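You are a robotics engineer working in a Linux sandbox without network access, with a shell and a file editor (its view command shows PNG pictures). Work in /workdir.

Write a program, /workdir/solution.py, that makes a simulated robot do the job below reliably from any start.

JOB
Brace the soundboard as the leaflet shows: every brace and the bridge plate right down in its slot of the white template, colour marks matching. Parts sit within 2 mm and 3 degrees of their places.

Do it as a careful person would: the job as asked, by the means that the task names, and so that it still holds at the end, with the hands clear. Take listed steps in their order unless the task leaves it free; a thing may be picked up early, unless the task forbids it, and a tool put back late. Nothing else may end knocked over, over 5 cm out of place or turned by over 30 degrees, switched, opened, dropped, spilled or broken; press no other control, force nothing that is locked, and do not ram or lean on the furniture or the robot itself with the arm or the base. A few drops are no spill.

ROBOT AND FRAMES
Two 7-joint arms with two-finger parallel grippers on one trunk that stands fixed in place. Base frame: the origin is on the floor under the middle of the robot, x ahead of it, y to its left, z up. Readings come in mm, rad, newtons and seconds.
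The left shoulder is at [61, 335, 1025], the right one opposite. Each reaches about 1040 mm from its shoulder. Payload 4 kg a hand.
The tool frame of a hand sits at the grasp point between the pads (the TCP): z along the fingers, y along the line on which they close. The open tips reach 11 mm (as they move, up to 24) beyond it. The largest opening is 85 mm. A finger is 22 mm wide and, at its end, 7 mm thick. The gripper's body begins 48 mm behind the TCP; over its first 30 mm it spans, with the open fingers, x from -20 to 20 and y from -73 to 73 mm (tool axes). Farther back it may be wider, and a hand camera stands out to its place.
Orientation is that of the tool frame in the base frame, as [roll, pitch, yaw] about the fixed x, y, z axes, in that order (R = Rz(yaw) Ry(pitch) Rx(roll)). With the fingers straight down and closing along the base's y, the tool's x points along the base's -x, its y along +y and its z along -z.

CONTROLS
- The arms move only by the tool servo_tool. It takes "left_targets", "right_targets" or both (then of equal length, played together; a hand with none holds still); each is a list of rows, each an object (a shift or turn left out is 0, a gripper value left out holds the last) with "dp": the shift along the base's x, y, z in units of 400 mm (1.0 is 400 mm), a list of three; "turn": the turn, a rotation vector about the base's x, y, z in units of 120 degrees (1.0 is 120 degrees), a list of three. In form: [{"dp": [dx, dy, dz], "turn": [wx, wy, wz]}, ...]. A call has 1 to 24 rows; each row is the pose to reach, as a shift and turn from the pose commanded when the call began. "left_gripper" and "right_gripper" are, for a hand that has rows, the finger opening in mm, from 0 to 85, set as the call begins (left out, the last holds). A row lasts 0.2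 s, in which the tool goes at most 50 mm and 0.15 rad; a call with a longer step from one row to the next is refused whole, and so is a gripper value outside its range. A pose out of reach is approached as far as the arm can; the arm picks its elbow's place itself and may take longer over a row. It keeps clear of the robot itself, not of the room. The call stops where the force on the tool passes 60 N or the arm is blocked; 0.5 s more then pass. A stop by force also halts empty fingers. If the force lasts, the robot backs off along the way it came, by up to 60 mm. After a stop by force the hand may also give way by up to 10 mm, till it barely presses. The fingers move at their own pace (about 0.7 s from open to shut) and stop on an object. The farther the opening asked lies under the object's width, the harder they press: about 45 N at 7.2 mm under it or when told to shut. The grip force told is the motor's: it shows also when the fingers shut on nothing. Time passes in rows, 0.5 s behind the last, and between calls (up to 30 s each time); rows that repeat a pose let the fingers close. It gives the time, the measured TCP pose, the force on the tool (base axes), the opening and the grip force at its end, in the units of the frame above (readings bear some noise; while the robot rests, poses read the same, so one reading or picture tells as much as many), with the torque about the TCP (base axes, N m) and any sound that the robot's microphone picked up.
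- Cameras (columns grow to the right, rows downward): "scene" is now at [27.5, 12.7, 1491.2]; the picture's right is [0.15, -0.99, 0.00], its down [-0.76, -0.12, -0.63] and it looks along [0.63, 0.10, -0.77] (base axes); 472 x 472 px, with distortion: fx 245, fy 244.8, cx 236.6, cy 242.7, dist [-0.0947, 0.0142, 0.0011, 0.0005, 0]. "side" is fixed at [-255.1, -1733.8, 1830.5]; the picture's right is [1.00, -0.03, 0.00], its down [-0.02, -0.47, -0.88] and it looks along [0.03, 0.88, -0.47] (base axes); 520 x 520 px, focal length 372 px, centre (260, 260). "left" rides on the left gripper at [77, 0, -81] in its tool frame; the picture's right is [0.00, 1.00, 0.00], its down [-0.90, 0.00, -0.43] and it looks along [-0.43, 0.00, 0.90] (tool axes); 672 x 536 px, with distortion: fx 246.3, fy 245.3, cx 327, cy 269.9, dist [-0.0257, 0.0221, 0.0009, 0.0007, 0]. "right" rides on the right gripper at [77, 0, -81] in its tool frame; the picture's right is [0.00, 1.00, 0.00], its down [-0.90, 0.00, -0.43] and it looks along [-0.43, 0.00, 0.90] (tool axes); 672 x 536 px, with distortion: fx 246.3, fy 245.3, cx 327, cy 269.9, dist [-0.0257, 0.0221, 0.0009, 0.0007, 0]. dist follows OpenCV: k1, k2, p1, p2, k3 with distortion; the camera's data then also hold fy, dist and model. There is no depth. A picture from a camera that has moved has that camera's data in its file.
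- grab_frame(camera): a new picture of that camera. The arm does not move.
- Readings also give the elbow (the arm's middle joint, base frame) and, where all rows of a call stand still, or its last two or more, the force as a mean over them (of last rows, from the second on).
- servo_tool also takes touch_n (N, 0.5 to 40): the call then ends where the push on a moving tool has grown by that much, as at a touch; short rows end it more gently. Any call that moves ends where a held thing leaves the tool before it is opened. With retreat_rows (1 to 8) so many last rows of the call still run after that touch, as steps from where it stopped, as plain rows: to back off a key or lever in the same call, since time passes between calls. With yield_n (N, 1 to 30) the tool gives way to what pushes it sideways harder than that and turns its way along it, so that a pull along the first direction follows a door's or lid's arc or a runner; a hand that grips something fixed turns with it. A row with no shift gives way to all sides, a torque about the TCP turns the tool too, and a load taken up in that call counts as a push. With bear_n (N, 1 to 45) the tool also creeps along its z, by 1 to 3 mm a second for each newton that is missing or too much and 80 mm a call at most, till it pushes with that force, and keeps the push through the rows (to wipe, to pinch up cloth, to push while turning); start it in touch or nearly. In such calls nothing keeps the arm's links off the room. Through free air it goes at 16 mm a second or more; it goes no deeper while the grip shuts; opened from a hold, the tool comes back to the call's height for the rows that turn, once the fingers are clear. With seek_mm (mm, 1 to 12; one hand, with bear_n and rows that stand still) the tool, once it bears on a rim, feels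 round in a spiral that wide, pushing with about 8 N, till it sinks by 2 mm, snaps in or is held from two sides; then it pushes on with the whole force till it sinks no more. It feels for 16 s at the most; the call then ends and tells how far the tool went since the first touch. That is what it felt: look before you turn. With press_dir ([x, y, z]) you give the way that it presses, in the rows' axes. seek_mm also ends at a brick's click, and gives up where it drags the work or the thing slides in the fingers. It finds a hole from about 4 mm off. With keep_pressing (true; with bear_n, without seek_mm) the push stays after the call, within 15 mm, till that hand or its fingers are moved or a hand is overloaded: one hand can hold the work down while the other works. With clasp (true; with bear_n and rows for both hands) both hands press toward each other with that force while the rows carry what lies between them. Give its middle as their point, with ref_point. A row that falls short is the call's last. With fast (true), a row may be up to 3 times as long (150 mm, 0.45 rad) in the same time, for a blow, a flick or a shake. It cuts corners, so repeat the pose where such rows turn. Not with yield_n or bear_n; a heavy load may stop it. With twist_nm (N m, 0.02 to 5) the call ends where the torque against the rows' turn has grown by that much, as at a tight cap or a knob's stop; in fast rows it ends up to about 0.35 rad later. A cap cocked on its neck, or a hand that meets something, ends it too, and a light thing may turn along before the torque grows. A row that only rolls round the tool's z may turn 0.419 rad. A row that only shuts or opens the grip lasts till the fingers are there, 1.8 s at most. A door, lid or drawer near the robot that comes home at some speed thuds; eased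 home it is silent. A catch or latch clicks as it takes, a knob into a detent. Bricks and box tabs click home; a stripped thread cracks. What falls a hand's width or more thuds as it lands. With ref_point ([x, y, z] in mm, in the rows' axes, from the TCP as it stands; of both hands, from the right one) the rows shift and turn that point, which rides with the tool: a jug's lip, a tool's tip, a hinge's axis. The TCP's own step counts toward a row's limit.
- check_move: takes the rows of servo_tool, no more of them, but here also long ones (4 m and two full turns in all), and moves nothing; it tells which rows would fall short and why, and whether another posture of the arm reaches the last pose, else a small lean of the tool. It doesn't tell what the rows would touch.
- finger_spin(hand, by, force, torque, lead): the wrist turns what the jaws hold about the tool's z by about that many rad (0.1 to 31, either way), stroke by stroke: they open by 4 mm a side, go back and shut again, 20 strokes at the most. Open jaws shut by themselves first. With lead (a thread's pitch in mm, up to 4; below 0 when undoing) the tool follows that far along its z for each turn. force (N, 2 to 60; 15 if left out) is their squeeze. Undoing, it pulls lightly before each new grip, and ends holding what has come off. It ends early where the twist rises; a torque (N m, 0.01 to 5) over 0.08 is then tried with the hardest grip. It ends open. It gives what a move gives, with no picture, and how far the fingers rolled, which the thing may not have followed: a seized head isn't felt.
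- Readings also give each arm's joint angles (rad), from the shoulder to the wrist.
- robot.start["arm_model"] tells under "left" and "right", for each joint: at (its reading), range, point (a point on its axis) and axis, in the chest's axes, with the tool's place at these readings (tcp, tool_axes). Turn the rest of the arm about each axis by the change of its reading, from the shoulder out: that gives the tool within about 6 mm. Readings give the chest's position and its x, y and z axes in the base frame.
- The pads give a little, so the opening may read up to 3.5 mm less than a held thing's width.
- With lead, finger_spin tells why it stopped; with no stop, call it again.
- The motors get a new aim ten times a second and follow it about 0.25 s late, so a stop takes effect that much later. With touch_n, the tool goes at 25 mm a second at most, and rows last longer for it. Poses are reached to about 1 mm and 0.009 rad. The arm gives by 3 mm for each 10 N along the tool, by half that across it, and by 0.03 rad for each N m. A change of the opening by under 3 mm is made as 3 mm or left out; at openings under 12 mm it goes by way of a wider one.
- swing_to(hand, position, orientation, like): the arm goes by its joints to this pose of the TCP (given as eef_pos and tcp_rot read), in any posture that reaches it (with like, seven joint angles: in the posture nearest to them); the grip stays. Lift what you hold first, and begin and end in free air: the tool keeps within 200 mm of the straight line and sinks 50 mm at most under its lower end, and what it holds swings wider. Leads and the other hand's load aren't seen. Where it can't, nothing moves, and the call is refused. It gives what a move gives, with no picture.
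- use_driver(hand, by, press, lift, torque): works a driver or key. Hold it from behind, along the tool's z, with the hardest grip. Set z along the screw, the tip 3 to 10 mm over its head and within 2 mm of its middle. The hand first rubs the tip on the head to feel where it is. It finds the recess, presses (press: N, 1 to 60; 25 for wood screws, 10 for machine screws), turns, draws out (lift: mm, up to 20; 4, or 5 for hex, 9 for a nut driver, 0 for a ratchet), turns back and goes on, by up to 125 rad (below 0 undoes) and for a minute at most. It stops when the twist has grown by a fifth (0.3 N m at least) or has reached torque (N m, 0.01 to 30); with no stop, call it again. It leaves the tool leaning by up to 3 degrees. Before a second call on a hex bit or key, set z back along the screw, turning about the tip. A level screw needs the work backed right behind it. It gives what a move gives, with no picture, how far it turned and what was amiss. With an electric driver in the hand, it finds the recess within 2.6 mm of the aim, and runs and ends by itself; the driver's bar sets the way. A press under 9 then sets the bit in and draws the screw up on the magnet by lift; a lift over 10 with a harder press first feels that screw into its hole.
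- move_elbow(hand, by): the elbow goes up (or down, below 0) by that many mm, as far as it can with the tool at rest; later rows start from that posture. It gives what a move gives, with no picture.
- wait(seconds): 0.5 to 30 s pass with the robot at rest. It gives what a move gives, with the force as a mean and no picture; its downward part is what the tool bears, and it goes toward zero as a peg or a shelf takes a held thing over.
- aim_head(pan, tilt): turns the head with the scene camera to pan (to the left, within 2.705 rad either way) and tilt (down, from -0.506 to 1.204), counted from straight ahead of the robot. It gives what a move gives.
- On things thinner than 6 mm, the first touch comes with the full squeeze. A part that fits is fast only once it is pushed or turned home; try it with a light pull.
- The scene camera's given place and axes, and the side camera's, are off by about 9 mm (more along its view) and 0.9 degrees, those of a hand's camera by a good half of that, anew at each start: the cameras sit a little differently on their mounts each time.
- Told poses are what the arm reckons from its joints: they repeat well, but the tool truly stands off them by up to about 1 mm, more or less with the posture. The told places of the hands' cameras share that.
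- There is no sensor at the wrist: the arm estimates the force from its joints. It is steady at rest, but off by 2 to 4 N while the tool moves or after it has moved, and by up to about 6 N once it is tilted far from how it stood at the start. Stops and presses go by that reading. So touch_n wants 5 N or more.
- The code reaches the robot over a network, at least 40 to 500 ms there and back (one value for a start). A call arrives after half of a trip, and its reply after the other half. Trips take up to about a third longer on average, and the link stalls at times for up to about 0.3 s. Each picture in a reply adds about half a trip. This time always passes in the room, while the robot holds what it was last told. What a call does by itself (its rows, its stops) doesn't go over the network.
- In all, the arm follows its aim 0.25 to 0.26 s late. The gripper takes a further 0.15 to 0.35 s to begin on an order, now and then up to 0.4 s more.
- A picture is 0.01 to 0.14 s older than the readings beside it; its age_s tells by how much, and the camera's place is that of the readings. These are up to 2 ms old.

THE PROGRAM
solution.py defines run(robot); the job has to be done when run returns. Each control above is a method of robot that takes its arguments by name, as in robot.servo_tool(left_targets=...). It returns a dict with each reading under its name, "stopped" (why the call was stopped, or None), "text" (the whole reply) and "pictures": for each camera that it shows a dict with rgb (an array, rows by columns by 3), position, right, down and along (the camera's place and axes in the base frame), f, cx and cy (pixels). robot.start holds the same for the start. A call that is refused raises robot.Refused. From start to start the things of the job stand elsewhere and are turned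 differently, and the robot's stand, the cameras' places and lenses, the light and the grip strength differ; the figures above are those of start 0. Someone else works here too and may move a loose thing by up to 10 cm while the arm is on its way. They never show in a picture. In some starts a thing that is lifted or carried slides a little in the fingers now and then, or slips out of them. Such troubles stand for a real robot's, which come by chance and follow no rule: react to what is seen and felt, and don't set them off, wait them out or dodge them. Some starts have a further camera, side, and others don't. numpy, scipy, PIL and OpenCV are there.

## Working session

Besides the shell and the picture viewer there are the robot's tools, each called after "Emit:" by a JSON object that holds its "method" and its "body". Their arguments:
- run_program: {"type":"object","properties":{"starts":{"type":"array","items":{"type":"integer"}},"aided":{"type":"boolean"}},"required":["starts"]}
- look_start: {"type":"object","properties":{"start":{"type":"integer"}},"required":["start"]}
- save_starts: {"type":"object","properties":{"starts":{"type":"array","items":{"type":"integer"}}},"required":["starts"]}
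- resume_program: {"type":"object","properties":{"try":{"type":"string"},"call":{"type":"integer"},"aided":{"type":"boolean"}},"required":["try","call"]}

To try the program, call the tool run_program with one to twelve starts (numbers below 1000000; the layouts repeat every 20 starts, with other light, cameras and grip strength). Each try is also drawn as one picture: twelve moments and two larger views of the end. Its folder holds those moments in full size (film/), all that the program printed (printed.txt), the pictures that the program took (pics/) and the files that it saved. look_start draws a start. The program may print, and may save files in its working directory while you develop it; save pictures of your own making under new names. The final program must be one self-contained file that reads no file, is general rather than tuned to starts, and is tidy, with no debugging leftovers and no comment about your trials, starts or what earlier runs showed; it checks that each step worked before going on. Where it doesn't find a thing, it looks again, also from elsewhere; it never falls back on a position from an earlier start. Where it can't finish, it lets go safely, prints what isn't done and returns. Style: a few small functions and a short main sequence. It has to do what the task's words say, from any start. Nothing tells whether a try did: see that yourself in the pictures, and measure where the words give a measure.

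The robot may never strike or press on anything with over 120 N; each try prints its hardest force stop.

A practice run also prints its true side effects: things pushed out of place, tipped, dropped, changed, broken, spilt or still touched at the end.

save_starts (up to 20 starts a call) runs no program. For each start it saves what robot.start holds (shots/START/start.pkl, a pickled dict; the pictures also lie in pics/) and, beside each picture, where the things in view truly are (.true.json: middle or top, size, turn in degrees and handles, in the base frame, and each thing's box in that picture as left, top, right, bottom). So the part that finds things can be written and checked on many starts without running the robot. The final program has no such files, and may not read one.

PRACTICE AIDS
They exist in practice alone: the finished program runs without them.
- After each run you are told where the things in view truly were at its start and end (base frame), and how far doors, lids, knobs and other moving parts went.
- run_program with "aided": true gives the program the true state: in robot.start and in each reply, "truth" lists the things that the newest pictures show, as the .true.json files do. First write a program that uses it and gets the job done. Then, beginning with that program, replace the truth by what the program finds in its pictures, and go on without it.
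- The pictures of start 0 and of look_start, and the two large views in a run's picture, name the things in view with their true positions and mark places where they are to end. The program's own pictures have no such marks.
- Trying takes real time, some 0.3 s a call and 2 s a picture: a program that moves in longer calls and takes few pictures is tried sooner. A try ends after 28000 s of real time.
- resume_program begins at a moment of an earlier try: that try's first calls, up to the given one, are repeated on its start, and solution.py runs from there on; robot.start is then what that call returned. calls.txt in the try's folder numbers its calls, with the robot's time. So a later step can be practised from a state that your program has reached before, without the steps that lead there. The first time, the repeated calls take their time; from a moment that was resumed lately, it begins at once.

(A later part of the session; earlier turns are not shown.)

```bash
cd /workdir && ls && wc -l src/*.py && cat src/00_head.py src/10_geometry.py
```

```text
base_explore.py
dbg.py
ed.py
exp1.py
lib.py
mk.sh
old
pics
runs
sab.py
shots
solution.py
src
start0
v
x_settle.py
x_survey.py
   47 src/00_head.py
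  234 src/10_geometry.py
  139 src/20_vision.py
  105 src/30_detect.py
  124 src/40_hand.py
   34 src/50_setup.py
  377 src/60_job.py
 1060 total
"""Brace a guitar soundboard: every brace and the bridge plate goes into its slot of the white template.

Lengths are in mm and angles in rad. A pose is a 4x4 matrix. The board's frame lies in the template's top, where
the two cross slots meet, with x toward the neck. A part's frame lies in the middle of its foot, with x along it.
"""
from collections import namedtuple
from contextlib import suppress
from itertools import product

import cv2
import numpy as np
from scipy import ndimage
from scipy.optimize import least_squares
from scipy.spatial.transform import Rotation

# The template's rim and windows: halves of symmetric outlines, outlines with a mirror twin, and single ones.
HALVED = """
    191.4,0 191.1,19 189.8,39 187.1,59.1 184.3,71.1 181.3,80.1 177.4,88.2 172.7,95 166.3,101.5 158.5,106.8
    150.3,110.8 141.3,113.6 132.3,115.1 122.2,115.5 106.9,113.7 68.4,104.3 56.3,103 44.3,103.6 32.1,106.3
    16.6,112.2 -23.4,134.2 -38.2,140.4 -51.1,144.5 -65.1,147.7 -79.7,149.5 -92.7,150 -106.3,149.3 -116.6,147.6
    -126.7,145.1 -137.8,140.9 -147.6,135.8 -156.9,129.6 -167.4,120.5 -175,112.1 -181.3,103.6 -187.8,92.3
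    -194.1,77.8 -198,65.3 -201.6,50.4 -204,35.9 -206,17.7 -206.6,0;
    20.1,0 20.7,3.2 22.9,6.4 61.8,48.2 64.5,49.9 67.7,50.7 71.5,50 119.8,29.6 122.5,28 124.5,25.6 125.6,22.2
    125.8,0;
    154.6,0 154.6,69.6 155.6,73.2 157.9,75.9 160.7,77.3 164.1,77.7 167.9,76.3 170.7,73.4 173.2,66.4 176.1,51.1
    178.1,34.2 179.1,16.5 179.3,0"""
PAIRED = """
    -100.6,131.4 -98.3,135.7 -93.8,138.1 -84.5,138 -74.1,137 -59.8,134.5 -52.4,132.1 -49.1,128.3 -48.4,124.3
    -49.4,121 -50.9,118.8 -68.1,102.8 -71.3,101.1 -75.2,101 -77.8,102.1 -80,103.7 -98.5,123.6 -100.3,126.7;
    -3.2,109.3 -0.6,105.9 0.1,103 -0.1,100.5 -1.9,96.9 -34.8,66.3 -39,64.7 -43.2,65.5 -46.3,67.6 -53,75.1
    -54.2,77.8 -54.4,81 -53.5,83.9 -51.7,86.4 -21.5,114.4 -17.3,115.7 -13.6,115.2;
    92.7,97.8 100.2,100.1 115.9,103 120.6,102.3 123.4,99.9 125,97.5 125.7,94.1 125.7,67.3 125.2,62.6 122.7,58.8
    118.7,56.9 114.2,57.3 94,65.8 90.8,68.1 89.1,71.4 88.8,74.6 89.6,77.4 92.8,82 89.1,86.7 88.4,90.8 89.7,94.7;
    53.3,89.6 56.2,86.2 57,82.7 56.5,79.8 54.7,76.9 18.8,38.2 5.7,24.3 2.9,22.8 -0.8,22.2 -5.1,23.7 -19.2,38.7
    -20.8,42.8 -20.5,46.3 -18.6,49.7 18,83.7 18.6,84.7 19.4,89.8 22,93.2 25.1,94.7 28.3,95 40,92.3 50.2,91"""
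SINGLE = """
    -188.6,24 -185.8,24.6 -182.4,24 -179.7,22.4 -177.5,19.2 -125.7,-99.6 -121.5,-104.5 -120.9,-108.7
    -122.2,-112.8 -131.7,-123 -135.5,-125.7 -140.4,-126.2 -146.1,-122.8 -155.3,-115.7 -163.6,-107.4 -170.5,-98.4
    -177.4,-86.8 -182.9,-73.5 -187.3,-59.3 -190.8,-42.6 -193.3,-24.2 -194.3,-10.1 -194.4,6.1 -193.8,17.4
    -192.1,21.3;
    -110.1,94.3 -105.5,93.8 -102.4,91.6 -79,66.4 -76.8,63 -76.4,57.3 -76.4,-0.2 -77.8,-4.1 -80.6,-6.8 -82.7,-7.7
    -85.9,-8 -88.7,-7.3 -91.5,-5.2 -93.6,-1.5 -116.9,82.9 -117.2,87.6 -114.8,91.9;
    -138.9,125.8 -135.8,125.6 -132.9,124.2 -126.9,117.9 -125.4,114.1 -126.2,109.3 -129,106.1 -132.4,104.6
    -145.4,100.9 -146,99.7 -107.8,-38.5 -107.5,-42.1 -109,-45.7 -111.6,-48.2 -114.8,-49.4 -118.1,-49.2
    -120.7,-48.1 -122.8,-46 -124.4,-43.2 -162.4,43.7 -164.2,44.9 -177.9,39 -181.7,38.4 -184.8,39.1 -187,40.7
    -188.5,42.6 -189.6,45.9 -189.4,49.6 -184.7,67.6 -178.8,82.8 -172.8,94.3 -166.3,103.5 -160.3,110.1
    -149.7,119.9 -142.3,124.8"""

SLOT_DEPTH = 4.0
BOARD_HEIGHT = 27.0
TABLE_HEIGHT = 740.0
TRAY_HEIGHT = 17.0
MARK = (-96.6, -67.3)
FINGER_TIP = 24.0
CAMERA = (77.0, 0.0, -81.0)
WRIST = 309.5
REACH = 715.0
MAP_SCALE = 0.6
UP = np.array([0.0, 0.0, 1.0])
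DOWN = np.diag([-1.0, 1.0, -1.0, 1.0])

# Weights of red, green and blue under which a thing is brighter than what lies around it.
WHITE, WOOD, DARK, GREEN = (0, 0, 1), (1, 0, -0.8), (3, -6.5, 3), (0, 1, 0)


class Trouble(Exception):
    """A step did not work."""


# ---------------------------------------------------------------- geometry

def rigid(rotation, position):
    pose = np.eye(4)
    pose[:3, :3], pose[:3, 3] = rotation.as_matrix(), position
    return pose


def at(x=0.0, y=0.0, z=0.0, yaw=0.0, pitch=0.0, roll=0.0):
    return rigid(Rotation.from_euler("ZYX", [yaw, pitch, roll]), (x, y, z))


def nudge(six):
    return rigid(Rotation.from_rotvec(six[3:6]), six[:3])


def moved(pose, points):
    return np.asarray(points, float) @ pose[:3, :3].T + pose[:3, 3]


def raised(pose, height):
    return at(z=height) @ pose


def inverse(pose):
    return np.linalg.inv(pose)


def heading(pose):
    return np.arctan2(-pose[0, 1], pose[1, 1])


def turn_between(start, goal):
    return Rotation.from_matrix(goal[:3, :3] @ start[:3, :3].T).as_rotvec()


def close(one, other, distance, angle):
    return np.linalg.norm((one - other)[:3, 3]) < distance and np.linalg.norm(turn_between(one, other)) < angle


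def wrapped(angle):
    return (angle + np.pi) % (2 * np.pi) - np.pi


def unit(vectors):
    return vectors / np.maximum(np.linalg.norm(vectors, axis=-1, keepdims=True), 1e-9)


def edge_samples(start, end, outward, tint, spacing):
    """Rows of point, tangent, outward direction and colour weights along one edge."""
    start, end = np.asarray(start, float), np.asarray(end, float)
    length = np.linalg.norm(end - start)
    count = max(1, int(np.ceil(length / spacing)))
    points = start + (end - start) * ((np.arange(count) + 0.5) / count)[:, None]
    return np.stack([points] + [np.tile(row, (count, 1)) for row in (unit(end - start), outward, tint)], axis=1)


# ---------------------------------------------------------------- the template and the parts

def read_outlines(text):
    return [np.array([pair.split(",") for pair in outline.split()], float) for outline in text.split(";")]


def mirrored(outline):
    return outline[::-1] * (1, -1)


class Template:
    """The white template's outlines, each with the white on its left."""

    def __init__(self):
        self.outlines = [np.vstack([half, mirrored(half)[1:-1]]) for half in read_outlines(HALVED)]
        self.outlines += read_outlines(PAIRED) + [mirrored(one) for one in read_outlines(PAIRED)]
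        self.outlines += read_outlines(SINGLE)
        self.rim = self.outlines[0]
        corners = [np.c_[outline, np.zeros(len(outline))] for outline in self.outlines]
        self.samples = np.vstack([edge_samples(a, b, unit(np.cross(b - a, UP)), WHITE, 3.0)
                                  for ring in corners for a, b in zip(ring, np.roll(ring, -1, axis=0))])
        relief = cv2.fillPoly(np.zeros((500, 500)), [np.int32(self.rim * 1.05 + 250)], BOARD_HEIGHT)
        cv2.fillPoly(relief, [np.int32(window + 250) for window in self.outlines[1:]], BOARD_HEIGHT - SLOT_DEPTH)
        self.relief = cv2.dilate(relief, np.ones((3, 3)))

    def edges(self, eye):
        return self.samples

    def drawing(self, yaw, scale, half):
        """How bright the board is from above: table 0, wood 0.5, template 1."""
        image = np.zeros((2 * half + 1, 2 * half + 1), np.float32)
        slots = [moved(slot, part.footprint)[:, :2] for part, slot in JOB]
        for index, outline in enumerate(self.outlines + slots):
            corners = outline @ at(yaw=yaw)[:2, :2].T * scale + half
            cv2.fillPoly(image, [np.int32(corners * 16)], 0.5 if index else 1.0, shift=4)
        return cv2.GaussianBlur(image, (0, 0), 1.0)


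class Part:
    """A convex prism: `ring` is one end face, counterclockwise about `sweep`, which leads to the other.

    It counts as seen where the share `clear` of its edges shows. The fingertips hold it `bite` above its foot.
    `mark` is the colour channel of its mark, which shows from above at y = `stripe`.
    """

    def __init__(self, name, ring, sweep, tint, clear, bite, mark=None):
        self.name, self.tint, self.clear, self.bite, self.mark = name, tint, clear, bite, mark
        self.kind, self.frame, self.stripe = self, np.eye(4), 0.0
        self.ring, self.sweep = ring, sweep = np.array(ring, float), np.array(sweep, float)
        self.corners = np.vstack([ring, ring + sweep])
        self.length, self.width, self.height = np.ptp(self.corners, axis=0)
        self.footprint = self.corners[self.corners[:, 2] < 0.1]
        self.footprint = self.footprint[np.argsort(np.arctan2(self.footprint[:, 1], self.footprint[:, 0]))]
        self.roof = np.array(sorted((x, z) for x, _, z in self.corners if x > 0 and z > 0.1))
        after, axis = np.roll(ring, -1, axis=0), unit(sweep)
        sides = unit(np.cross(after - ring, axis))
        self.creases = []
        for index, (a, b, side) in enumerate(zip(ring, after, sides)):
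            self.creases += [(a, b, side, -axis), (a + sweep, b + sweep, side, axis),
                             (a, a + sweep, side, sides[index - 1])]

    def lying(self, side):
        """This part on its side, as a shape of its own; its `frame` is the pose of the standing `kind` in it."""
        frame = at(y=side * self.height / 2, z=self.width / 2, roll=side * np.pi / 2)
        shape = Part(self.name, moved(frame, self.ring), frame[:3, :3] @ self.sweep, self.tint, self.clear, 1.2, self.mark)
        shape.kind, shape.frame, shape.stripe = self, frame, side * (2.7 - self.height / 2)
        return shape

    def edges(self, eye):
        """The outline as seen from `eye`, and the ends of the colour mark."""
        rows = [edge_samples(a, b, one + other, self.tint, min(3.0, np.linalg.norm(b - a) / 6))
                for a, b, one, other in self.creases if ((eye - a) @ one > 0) != ((eye - a) @ other > 0)]
        if self.mark is not None:
            rows += [edge_samples(*[(x, self.stripe + y, self.height) for y in (-2.2, 2.2)], (toward, 0, 0), GREEN, 1.0)
                     for x, toward in zip(MARK, (1, -1))]
        return np.vstack(rows)


def brace(name, length, width, height, flat, toe, mark=None):
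    """A brace with a flat top of that length, tapering to `toe` mm high at its ends."""
    profile = [(-length, 0), (-length, toe), (-flat, height), (flat, height), (length, toe), (length, 0)]
    return Part(name, [(x / 2, -width / 2, z) for x, z in profile], (0, width, 0), WOOD, 0.55, 3.0, mark)


def slot(x, y, degrees):
    return at(x, y, -SLOT_DEPTH, np.radians(degrees))


PLATE = Part("bridge plate", [(-58, 14, 0), (-29.5, -14, 0), (29.5, -14, 0), (58, 14, 0)], (0, 0, 3), DARK, 0.45, -3.5)
RED = brace("red cross brace", 290, 8, 15, 200, 5, mark=0)
BLUE = brace("blue cross brace", 290, 8, 15, 200, 5, mark=2)
THICK = brace("thick upper brace", 180.5, 12, 16, 93, 5.3)
LONG_BAR = brace("long tone bar", 168.4, 7, 13, 90, 4.8)
SHORT_BAR = brace("short tone bar", 132, 7, 13, 66, 4.8)
SHORT = brace("short brace", 47.8, 6.4, 11, 20, 5.6)
TRAY = brace("plate's tray", 110, 56, 11, 109, 11)

# The leaflet's order. Colour marks lie on a part's -x side; so does the board's middle for the short braces.
JOB = [(PLATE, slot(-53.9, 0, 90)), (RED, slot(-20.4, -21.85, 47)), (BLUE, slot(-20.4, 21.85, -47)),
       (THICK, slot(140.15, 0, 90)), (LONG_BAR, slot(-110.3, 14.9, -74.5)), (SHORT_BAR, slot(-144.2, -27.5, -66.4)),
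       (SHORT, slot(-46.75, 106.85, 43)), (SHORT, slot(-12.75, 70.95, 43)), (SHORT, slot(102.6, 49.55, -22.8)),
       (SHORT, slot(-46.75, -106.85, -43)), (SHORT, slot(-12.75, -70.95, -43)), (SHORT, slot(102.6, -49.55, 22.8))]
TEMPLATE = Template()
Thing = namedtuple("Thing", "part pose")


class Bench:
    """What is known of the workplace: the board's pose, the filled slots, the loose parts and the plate's tray."""

    def __init__(self, board):
        self.board, self.table = board, board[2, 3] - BOARD_HEIGHT
        self.filled, self.loose, self.trays = [], [], []

    def empty(self, part):
        return [index for index, (kind, _) in enumerate(JOB) if kind is part and index not in self.filled]

    def seats(self, part):
        """The empty slots' numbers, each with the ways round that the part may go in."""
        turns = (0, np.pi) if part.mark is None and part is not PLATE else (0,)
        return [(index, JOB[index][1] @ at(yaw=turn)) for index in self.empty(part) for turn in turns]

    def placed(self):
        return [Thing(JOB[index][0], self.board @ JOB[index][1]) for index in self.filled]

    def things(self):
        return self.placed() + self.trays + self.loose

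    def ground(self, points, but=None):
        """The height of the table, the board or any thing `but` that one at each point."""
        x, y, _ = np.int32(moved(inverse(self.board), points).T + 250).clip(0, 499)
        heights = self.table + TEMPLATE.relief[y, x]
        for part, pose in (thing for thing in self.things() if thing is not but):
            x, y, _ = moved(inverse(pose), points).T
            roof = pose[2, 3] + pose[2, 0] * x + np.interp(np.abs(x), *part.roof.T)
            heights = np.maximum(heights, roof * (np.abs(x) < part.length / 2 + 1) * (np.abs(y) < part.width / 2 + 1))
        return heights

    def settled(self, part, pose):
        """The pose in which the part comes to rest there."""
        along, slopes = np.linspace(-0.5, 0.5, 61) * part.length, np.linspace(-0.6, 0.6, 121)
        heights = self.ground(moved(pose, np.outer(along, (1, 0, 0))))
        levels = (heights - np.outer(slopes, along)).max(axis=1)
        return at(*pose[:2, 3], levels.min(), heading(pose), -np.arctan(slopes[levels.argmin()]))

    def freedom(self, part, pose):
        """How far off a resting part may be, along and about its axes: on the table or the tray it lies flat."""
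        if self.on_table(pose) or self.on_tray(part, pose):
            return 5, 5, 0.5, 0.002, 0.002, 0.05
        return 5, 5, 3, 0.1 if part is PLATE else 0.02, 5 / part.length, 0.05

    def on_table(self, pose):
        return pose[2, 3] < self.table + 2.5

    def on_tray(self, part, pose):
        return part is PLATE and abs(pose[2, 3] - self.table - TRAY_HEIGHT) < 3 and pose[2, 2] > 0.999
```

```bash
cd /workdir && cat src/20_vision.py src/30_detect.py
```

```text
# ---------------------------------------------------------------- seeing

class View:
    """One picture of a hand camera, with the camera's and the hand's pose."""

    def __init__(self, picture, mount, tool, gap):
        self.rgb = picture["rgb"].astype(np.float32)
        axes = np.column_stack([picture["right"], picture["down"], picture["along"]])
        self.told = rigid(Rotation.from_matrix(axes), tool[:3, 3]) @ at(0, -34.3, -106.4)
        self.camera = self.told @ mount
        self.focal = np.array([picture["f"], picture.get("fy", picture["f"])])
        self.centre = np.array([picture["cx"], picture["cy"]])
        self.lens = picture.get("dist", np.zeros(5))
        self.tool, self.gap = tool, gap

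    def pixels(self, points):
        local = (points - self.camera[:3, 3]) @ self.camera[:3, :3]
        depth = np.maximum(local[..., 2], 0.3 * np.linalg.norm(local, axis=-1))
        x, y = local[..., 0] / depth, local[..., 1] / depth
        k1, k2, p1, p2, k3 = self.lens
        r2 = x * x + y * y
        radial = 1 + r2 * (k1 + r2 * (k2 + r2 * k3))
        bent = [x * radial + 2 * p1 * x * y + p2 * (r2 + 2 * x * x), y * radial + 2 * p2 * x * y + p1 * (r2 + 2 * y * y)]
        return np.stack(bent, axis=-1) * self.focal + self.centre

    def shows(self, pixels):
        """Whether these pixels lie inside the picture and off the gripper."""
        offset = pixels - self.pixels(moved(self.tool, (11, 0, FINGER_TIP)))
        aside, below = np.abs(offset[..., 0]), offset[..., 1]
        gripper = (below > -5) & (aside < 1.15 * self.gap + 45 + 1.2 * below)
        between = (aside < 0.8 * self.gap) & (below < max(182 - self.gap, 150))
        inside = ((pixels > 5) & (pixels < np.array(self.rgb.shape[1::-1]) - 6)).all(axis=-1)
        return inside & (between | ~gripper)

    def colours(self, pixels):
        if not pixels.size:
            return np.zeros(pixels.shape[:2] + (3,))
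        return cv2.remap(self.rgb, pixels.astype(np.float32), None, cv2.INTER_CUBIC, borderMode=cv2.BORDER_REPLICATE)

    def from_above(self, middle, half, scale):
        """The level plane through `middle` as an image (x to the right, y down), its points and what of it is seen."""
        steps = np.arange(-int(half * scale), int(half * scale) + 1) / scale
        points = np.stack(np.meshgrid(steps, steps, [0.0]), axis=-1)[:, :, 0] + middle
        pixels = self.pixels(points)
        return self.colours(pixels), points, self.shows(pixels)

    def find_edges(self, thing, pose, reach):
        """Match the thing's edge points in sight with the picture's edges, up to `reach` pixels away."""
        samples = thing.edges(moved(inverse(pose), self.camera[:3, 3]))
        points, tangents, outward, tints = samples[self.shows(self.pixels(moved(pose, samples[:, 0])))].transpose(1, 0, 2)
        pixels = self.pixels(moved(pose, points))
        along = unit(self.pixels(moved(pose, points + 0.1 * tangents)) - pixels)
        normals = along[:, ::-1] * (1, -1)
        normals *= np.sign(((self.pixels(moved(pose, points + 0.1 * outward)) - pixels) * normals).sum(1))[:, None]
        steps = np.arange(-int(4 * reach) - 8, int(4 * reach) + 9) / 4
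        line = pixels[:, None] + normals[:, None] * steps[:, None]
        profile = sum(self.colours(line + side * along[:, None]) for side in (-1, 0, 1)) / 3
        slope = -4 * ndimage.gaussian_filter1d(np.einsum("nsc,nc->ns", profile, tints), 3, axis=1, order=1)
        peaks = (slope >= np.roll(slope, 1, 1)) & (slope > np.roll(slope, -1, 1)) & (np.abs(steps) <= reach)
        best = (peaks * slope * np.exp(-0.7 * (steps / reach) ** 2)).argmax(axis=1).clip(1, len(steps) - 2)
        rows = np.arange(len(best))
        before, top, after = (slope[rows, best + k] for k in (-1, 0, 1))
        offsets = steps[best] + 0.125 * (before - after) / np.minimum(before - 2 * top + after, -1e-6)
        trust = np.clip((top - 2) / 10, 0, 1) * peaks[rows, best]
        return Edges(self, points, pixels + normals * np.where(trust > 0, offsets, 0)[:, None], normals, trust,
                     np.abs(tangents[:, 0]) < 0.8, (tints != GREEN).any(axis=1))


Edges = namedtuple("Edges", "view points pixels normals trust across outline")
Fit = namedtuple("Fit", "pose share exactness")


def fit(thing, pose, views, spread, reaches=(6, 4, 3, 2, 2)):
    """The pose at which the thing's edges best meet the pictures', the share of them that do, and how exactly.

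    `spread` tells how far the given pose may be off: along and about the thing's own axes. The seventh unknown
    is the number of pixels by which blur makes the outline look larger. The share is the lesser of those for the
    edges along and across the thing.
    """
    def misses(seven):
        return np.concatenate([((one.view.pixels(moved(pose @ nudge(seven), one.points)) - one.pixels) * one.normals).sum(1)
                               + seven[6] * one.outline for one in found])

    seven, spread = np.zeros(7), np.r_[spread, 0.5]
    tiny = np.diag([1e-3] * 3 + [1e-5] * 3 + [1e-3])
    for reach in reaches:
        found = [view.find_edges(thing, pose @ nudge(seven), reach) for view in views]
        trust = np.concatenate([one.trust for one in found])
        for _ in range(4):
            miss = misses(seven)
            slopes = np.column_stack([(misses(seven + step) - miss) / step.sum() for step in tiny])
            weights = trust / (1 + (miss / (0.25 * reach)) ** 2) / (0.35 * reach) ** 2
            stiffness = slopes.T @ (slopes * weights[:, None]) + np.diag(spread ** -2)
            seven = seven - np.linalg.solve(stiffness, slopes.T @ (weights * miss) + seven / spread ** 2)
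    seven[6] = np.clip(seven[6], -0.5, 0.5)
    met, across = (np.abs(misses(seven)) < 1.2) & (trust > 0.15), np.concatenate([one.across for one in found])
    share = min(met[group].sum() / max(group.sum(), 5) for group in (across, ~across))
    return Fit(pose @ nudge(seven), share, trust @ np.exp(-1.4 * misses(seven) ** 2) / max(len(trust), 1))


def search_board(view, height):
    """Where the board looks to be in this picture, or None."""
    scale, half, best = 0.3, 68, (0.55, None)
    image, points, seen = view.from_above(np.r_[view.tool[:2, 3], height], 600, scale)
    image = cv2.GaussianBlur(image.min(axis=2), (0, 0), 1.0)
    image[~seen] = image[seen].mean()
    for yaw in np.radians(np.arange(0, 360, 3)):
        match = cv2.matchTemplate(image, TEMPLATE.drawing(yaw, scale, half), cv2.TM_CCOEFF_NORMED)
        _, score, _, (column, row) = cv2.minMaxLoc(match)
        if score > best[0]:
            best = score, at(*points[row + half, column + half], yaw)
    return best[1]


def see_board(view, guess, clear=0.55):
    """The board's pose as this picture shows it, or None. The share `clear` of its edges has to show."""
    pose, share, _ = fit(TEMPLATE, guess, [view], (8, 8, 8, 0.02, 0.02, 0.04), (8, 5, 3, 2, 2))
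    if share < clear and (guess := search_board(view, guess[2, 3])) is not None:
        pose, share, _ = fit(TEMPLATE, guess, [view], (15, 15, 30, 0.02, 0.02, 0.06), (8, 8, 6, 5, 3, 2, 2))
    return pose if share >= clear else None


def solve_mount(views, boards, touching):
    """The camera's true place on the hand, and the board's pose. In the last view the fingers may touch the board."""
    def misses(twelve):
        mount, board, rows = nudge(twelve[:6]), boards[0] @ nudge(twelve[6:]), []
        for view, seen in zip(views, boards):
            patch = moved(inverse(seen), view.camera[:3, 3]) * (1, 1, 0) + [(70, 70, 0), (70, -70, 0), (-90, 0, 0)]
            seen = view.told @ mount @ inverse(view.camera) @ seen
            rows += [moved(seen, patch) - moved(board, patch)]
        felt = moved(inverse(seen) @ view.tool, (0, 0, FINGER_TIP))[2]
        return np.r_[np.ravel(rows), 10 * felt * touching, 150 * board[2, :2], 0.03 * twelve[:3], 10 * twelve[3:6]]

    twelve = least_squares(misses, np.zeros(12), x_scale=[1, 1, 1, 0.005, 0.005, 0.005] * 2).x
    if misses(twelve).std() > 0.8:
        raise Trouble("the views of the board disagree")
    return nudge(twelve[:6]), boards[0] @ nudge(twelve[6:])


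# ---------------------------------------------------------------- finding loose parts

def disc(diameter):
    return cv2.getStructuringElement(cv2.MORPH_ELLIPSE, (int(diameter * MAP_SCALE) | 1,) * 2)


def likeness(view, middle, bench):
    """Maps of the level plane through `middle`: how much it looks like a brace, and like the plate; NaN where hidden."""
    def behind(corners, convex=False):
        eye = view.camera[:3, 3]
        shadow = eye + (corners - eye) * (middle[2] - eye[2]) / (corners[:, 2:] - eye[2])
        shadow = np.int32(np.round((shadow - points[0, 0])[:, :2] * MAP_SCALE))
        return cv2.fillPoly(np.zeros(seen.shape, np.uint8), [cv2.convexHull(shadow) if convex else shadow], 1) > 0

    def outline(corners, level):
        return behind(moved(bench.board, np.c_[corners, np.full(len(corners), level)]))

    image, points, seen = view.from_above(middle, 400, MAP_SCALE)
    red, green, blue = cv2.GaussianBlur(image.clip(1), (0, 0), 0.5).transpose(2, 0, 1)
    warmth = np.log((red + 10) / (blue + 10))
    wood = (cv2.morphologyEx(warmth, cv2.MORPH_TOPHAT, disc(32)) - 0.08) / 0.15 * (red > 1.15 * blue)
    board = outline(TEMPLATE.rim * 0.99, 0)
    windows = seen & np.any([outline(window, 0) for window in TEMPLATE.outlines[1:]], axis=0)
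    wood[board] = (warmth[board] - np.median(warmth[windows]) - 0.08) / 0.1 if windows.any() else 0
    brown = cv2.morphologyEx(np.uint8((red > 1.22 * green) & (red > 1.2 * blue) & (green < 135)), cv2.MORPH_CLOSE, disc(9))
    wood[cv2.dilate(cv2.erode(brown, disc(18)), disc(24)) > 0] = 0
    wood[(red + green < 1.18 * blue) & (blue > 90)] = 1
    hidden = ~board & (outline(TEMPLATE.rim * 1.06, 0) | outline(TEMPLATE.rim * 1.06, -BOARD_HEIGHT))
    for part, pose in bench.placed():
        hidden |= ndimage.binary_dilation(behind(moved(pose, part.corners), True))
    return np.ma.array([cv2.morphologyEx(wood.clip(0, 1), cv2.MORPH_OPEN, disc(5)), brown], mask=[hidden | ~seen] * 2)


def strips(likely, middle, length, width):
    """Poses of the strips of about this size that stand out in a map."""
    def total(long, wide):
        return cv2.blur(turned, (int(long * MAP_SCALE) | 1, int(wide * MAP_SCALE) | 1)) * long * wide

    half, found, poses = len(likely) // 2, [], []
    for yaw in np.arange(0, np.pi, 9 / length):
        turned = cv2.warpAffine(likely, cv2.getRotationMatrix2D((half, half), np.degrees(yaw), 1), likely.shape)
        inside = total(length, width)
        ends = (total(length + 22, width) - total(length + 6, width)) / (16 * width)
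        sides = (total(length, width + 30) - total(length, width + 14)) / (16 * length)
        score = inside / (length * width) - 0.7 * ends - 0.7 * sides
        for row, column in np.argwhere((score > 0.55) & (score == cv2.dilate(score, np.ones((9, 9))))):
            found.append((score[row, column], at(*middle, yaw) @ at((column - half) / MAP_SCALE, (row - half) / MAP_SCALE)))
    for _, pose in sorted(found, key=lambda one: -one[0]):
        if not any(close(pose, other, 20, 4) for other in poses):
            poses.append(pose)
    return poses


def right_way_round(part, pose, views):
    """Whether the colour mark, or the plate's long side, is where this pose has it."""
    def colour(*spots):
        points = moved(pose, [(x, y + part.stripe, part.height) for x, y in spots])
        view = max(views, key=lambda one: (one.shows(one.pixels(points)).all(), -np.linalg.norm(one.camera[:3, 3] - points[0])))
        return view.colours(view.pixels(points)[None])[0].mean(axis=0)

    if part is PLATE:
        return (colour((-43, 8), (-39, 6), (39, 6), (43, 8)) - colour((-43, -8), (-47, -6), (47, -6), (43, -8))) @ DARK > 0
    mark = colour((-88, 0), (-82, 0), (-76, 0))
    return part.mark is None or mark[part.mark] > 1.45 * mark[1]


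def guesses(views, middle, bench, kinds, fallen):
    """Shapes and poses that the colours suggest: as laid out, or also as `fallen` parts may lie."""
    for level in (0, 14, 28) if fallen else (0,):
        centre = np.r_[middle[:2], bench.table + level + 8]
        wood, brown = np.ma.array([likeness(view, centre, bench) for view in views]).mean(axis=0).filled(0.3).astype(np.float32)
        if level == 0 and PLATE in kinds:
            for rough in strips(brown, centre, TRAY.length, TRAY.width):
                yield PLATE, raised(rough, TRAY_HEIGHT - 8)
        for part in kinds:
            shapes = [part] + [part.lying(side) for side in (1, -1)[:1 + (part.mark is not None)] if fallen and part is not PLATE]
            for rough in strips(brown if part is PLATE else wood, centre, part.length, part.width):
                pose = bench.settled(part, rough)
                if abs(pose[2, 3] - bench.table - level) < 12:
                    yield from product(shapes, [pose])


def overlap(one, other):
    """Whether two things lie along each other in the same place."""
    short, long = sorted((one, other), key=lambda thing: thing.part.length)
    x, y, _ = moved(inverse(long.pose) @ short.pose, np.outer((-0.3, 0, 0.3), (short.part.length, 0, 0))).T
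    return np.sum((np.abs(x) < long.part.length / 2) & (np.abs(y) < 0.8 * long.part.width)) > 1


def spot(views, middle, bench, kinds, fallen):
    """Parts of these kinds, not known so far, that the views agree on; the clearest first."""
    found, things = [], []
    for part, rough in guesses(views, middle, bench, kinds, fallen):
        whole = any(view.shows(view.pixels(moved(rough, part.corners))).all() for view in views)
        for guess in (rough, rough @ at(yaw=np.pi)):
            if whole and abs(guess[1, 3] - bench.board[1, 3]) < 560:
                pose, share, exactness = fit(part, guess, views, bench.freedom(part, guess))
                if share > part.clear and right_way_round(part, pose, views):
                    found.append((share + exactness, Thing(part, pose)))
    for _, thing in sorted(found, key=lambda one: -one[0]):
        if not any(overlap(thing, other) for other in things + bench.loose):
            things.append(thing)
    return things
```

```bash
cd /workdir && cat src/40_hand.py src/50_setup.py
```

```text
# ---------------------------------------------------------------- moving

class Hand:
    """One arm with its gripper and camera. `tool` is the pose as read, `aim` the pose as commanded."""

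    def __init__(self, robot, name):
        self.robot, self.name = robot, name
        self.side = 1 if name == "left" else -1
        self.shoulder = np.array([61.0, 335.0 * self.side, 1025.0])
        self.mount = np.eye(4)
        self.read(robot.start)
        self.aim, self.posture = self.tool, self.joints

    def read(self, reply):
        self.tool = rigid(Rotation.from_euler("xyz", reply[self.name + "_tcp_rot"]), reply[self.name + "_eef_pos"])
        self.gap, self.squeeze = reply[self.name + "_finger_gap"], reply[self.name + "_grasp_force"]
        self.joints = list(reply[self.name + "_joint angles"])

    def stretch(self, pose):
        """The distance from shoulder to wrist, and its bearing."""
        line = moved(pose, (0, 0, -WRIST)) - self.shoulder
        return np.linalg.norm(line), np.arctan2(line[1], line[0])

    def twist(self, pose):
        """About what the last joint reads at this pose."""
        return wrapped(np.pi - self.side * (heading(pose) - self.stretch(pose)[1]))

    def reaches(self, pose):
        length = self.stretch(pose)[0]
        return length < REACH and (length < REACH - 60 or abs(self.twist(pose)) < 2.95)

    def play(self, poses, gap=None, **options):
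        """Go through these poses, one a row; tells what stopped the arm, if anything."""
        if gap is not None:
            options[self.name + "_gripper"] = float(gap)
        for first in range(0, len(poses), 20):
            batch = poses[first:first + 20]
            rows = [{"dp": ((pose - self.aim)[:3, 3] / 400).tolist(),
                     "turn": (turn_between(self.aim, pose) / np.radians(120)).tolist()} for pose in batch]
            reply = self.robot.servo_tool(**{self.name + "_targets": rows}, **options)
            self.read(reply)
            self.aim = self.tool if reply["stopped"] or "out of reach" in reply["text"] else batch[-1]
            if reply["stopped"] or not close(batch[-1], self.tool, 8, 0.05):
                return reply["stopped"] or "it fell short"
        return None

    def path(self, goal, turn, step):
        """Poses along a line to `goal`, turning by `turn` about the vertical; it bends where it leaves the reach."""
        start, poses = self.aim, []
        shift, tilt = (goal - start)[:3, 3], turn_between(start, at(yaw=-turn) @ goal)
        swing = 2 * WRIST * (abs(turn) * np.linalg.norm(start[:2, 2]) + np.linalg.norm(tilt))
        count = int(max((np.linalg.norm(shift) + swing) / step, (abs(turn) + np.linalg.norm(tilt)) / 0.14)) + 1
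        for part in np.arange(1, count + 1) / count:
            pose = rigid(Rotation.from_rotvec(UP * turn * part) * Rotation.from_rotvec(tilt * part)
                         * Rotation.from_matrix(start[:3, :3]), start[:3, 3] + shift * part)
            length, bearing = self.stretch(pose)
            excess = max(length - max(REACH, self.stretch(start)[0], self.stretch(goal)[0]), 0)
            poses.append(at(-excess * np.cos(bearing), -excess * np.sin(bearing)) @ pose)
        return poses

    def go(self, goal, gap=None, step=45.0):
        """Move through free air, turning whichever way the last joint has room for."""
        turn = wrapped(heading(goal) - heading(self.aim))
        now = self.joints[6] + wrapped(self.twist(self.aim) - self.joints[6])
        then = now - self.side * (turn - wrapped(self.stretch(goal)[1] - self.stretch(self.aim)[1]))
        if abs(then) > np.pi + 0.1 and not close(self.aim, goal, 60, 0.3):
            turn += self.side * np.sign(then) * 2 * np.pi
        stop = self.play(self.path(goal, turn, step), gap)
        if stop:
            raise Trouble(f"the {self.name} arm stopped: {stop}")

    def travel(self, goal, height, gap=None, front=np.inf):
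        """Go up to `height`, across and down; what lies beyond x = `front` is left and entered straight."""
        start, end = (raised(pose, max(height - pose[2, 3], 0)) for pose in (self.aim, goal))
        inner = [at(min(front - pose[0, 3], 0)) @ pose for pose in (start, end)]
        for pose in [start] + inner + [end, goal]:
            if not close(pose, self.aim, 0.1, 0.001):
                self.go(pose, gap if pose is not start else None)

    def feel_down(self, depth, force=6.0):
        """Sink until the hand or its load touches something; tells whether it did."""
        return self.play(self.path(raised(self.aim, -depth), 0.0, 1.5), touch_n=force)

    def set_gap(self, gap):
        self.play([self.aim], gap)

    def grip(self, part):
        self.set_gap(max(part.width - 7, 0))

    def rest(self):
        self.read(self.robot.wait(seconds=0.5))

    def look(self):
        self.rest()
        return View(self.robot.grab_frame(camera=self.name)["pictures"][self.name], self.mount, self.tool, self.gap)

    def vantage(self, point, height, yaw):
        """A pose that has `point` under the camera; it leans back as far as it takes to be in reach."""
        bearing = np.arctan2(*(point - self.shoulder)[1::-1])
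        poses = [at(*point, bearing, -lean) @ at(yaw=yaw + turn - bearing) @ at(x=50, z=height) @ DOWN
                 for lean in np.arange(0, 0.9, 0.1) for turn in (0, 0.35, -0.35)]
        return next(filter(self.reaches, poses), poses[-1])

    def let_go(self):
        """Set down whatever the hand holds, and lift the hand off the work."""
        self.rest()
        if self.squeeze > 1.5 and self.gap > 2:
            self.feel_down(max(self.tool[2, 3] - TABLE_HEIGHT - FINGER_TIP, 1))
            self.set_gap(self.gap + 12)
        self.play(self.path(raised(self.aim, 40), 0.0, 20))
        self.aim = self.tool

    def park(self):
        """Wait high up beside the work, in the posture that the arm started in."""
        goal = at(400, 560 * self.side, 1010, np.pi / 2 * self.side) @ DOWN
        with suppress(Trouble):
            self.travel(goal, 930)
        if not close(self.tool, goal, 10, 0.1) or self.joints[1] < 0.1 or abs(self.joints[2]) > 1.3:
            angles = Rotation.from_matrix(goal[:3, :3]).as_euler("xyz")
            self.read(self.robot.swing_to(hand=self.name, position=goal[:3, 3].tolist(), orientation=angles.tolist(),
                                          like=self.posture))
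            self.aim = goal


# ---------------------------------------------------------------- getting ready

def find_board(hand):
    """Look over the table in front of the robot until the board shows."""
    for x, y in ((430, 40), (530, 40), (450, -150), (450, 200), (330, 40)):
        hand.travel(hand.vantage(np.array([x, y, TABLE_HEIGHT]), 290, 0.3 * hand.side), 1030, gap=0)
        board = see_board(hand.look(), at(x, y, TABLE_HEIGHT + BOARD_HEIGHT))
        if board is not None:
            return at(*board[:2, 3], TABLE_HEIGHT + BOARD_HEIGHT, heading(board))
    raise Trouble("the soundboard was not found")


def calibrate(hand, board):
    """Learn how the camera sits on the hand by seeing the board from all round and touching it."""
    views, boards = [], []
    for x, y, yaw in ((-130, -40, 0.6), (-130, 0, 4.8), (0, -90, 3.4), (110, 0, 2.0)):
        hand.travel(hand.vantage(moved(board, (x * hand.side, y, 0)), 165, yaw * hand.side), board[2, 3] + 165, gap=0)
        view = hand.look()
        seen = see_board(view, board, 0.88)
        if seen is not None:
            views, boards = views + [view], boards + [seen]
    if len(views) < 3:
        raise Trouble("the board was not seen from enough sides")
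    hand.mount, board = solve_mount(views, boards, False)
    hand.go(at(*moved(board, (-22, 0, FINGER_TIP + 15)), heading(board) + np.pi * (hand.side > 0)) @ DOWN)
    touched, view = hand.feel_down(30), hand.look()
    hand.go(raised(hand.aim, 60))
    seen = see_board(view, board)
    if not touched or seen is None:
        raise Trouble("the template was not felt")
    hand.mount, board = solve_mount(views + [view], boards + [seen], True)
    return at(*board[:3, 3], heading(board))
```

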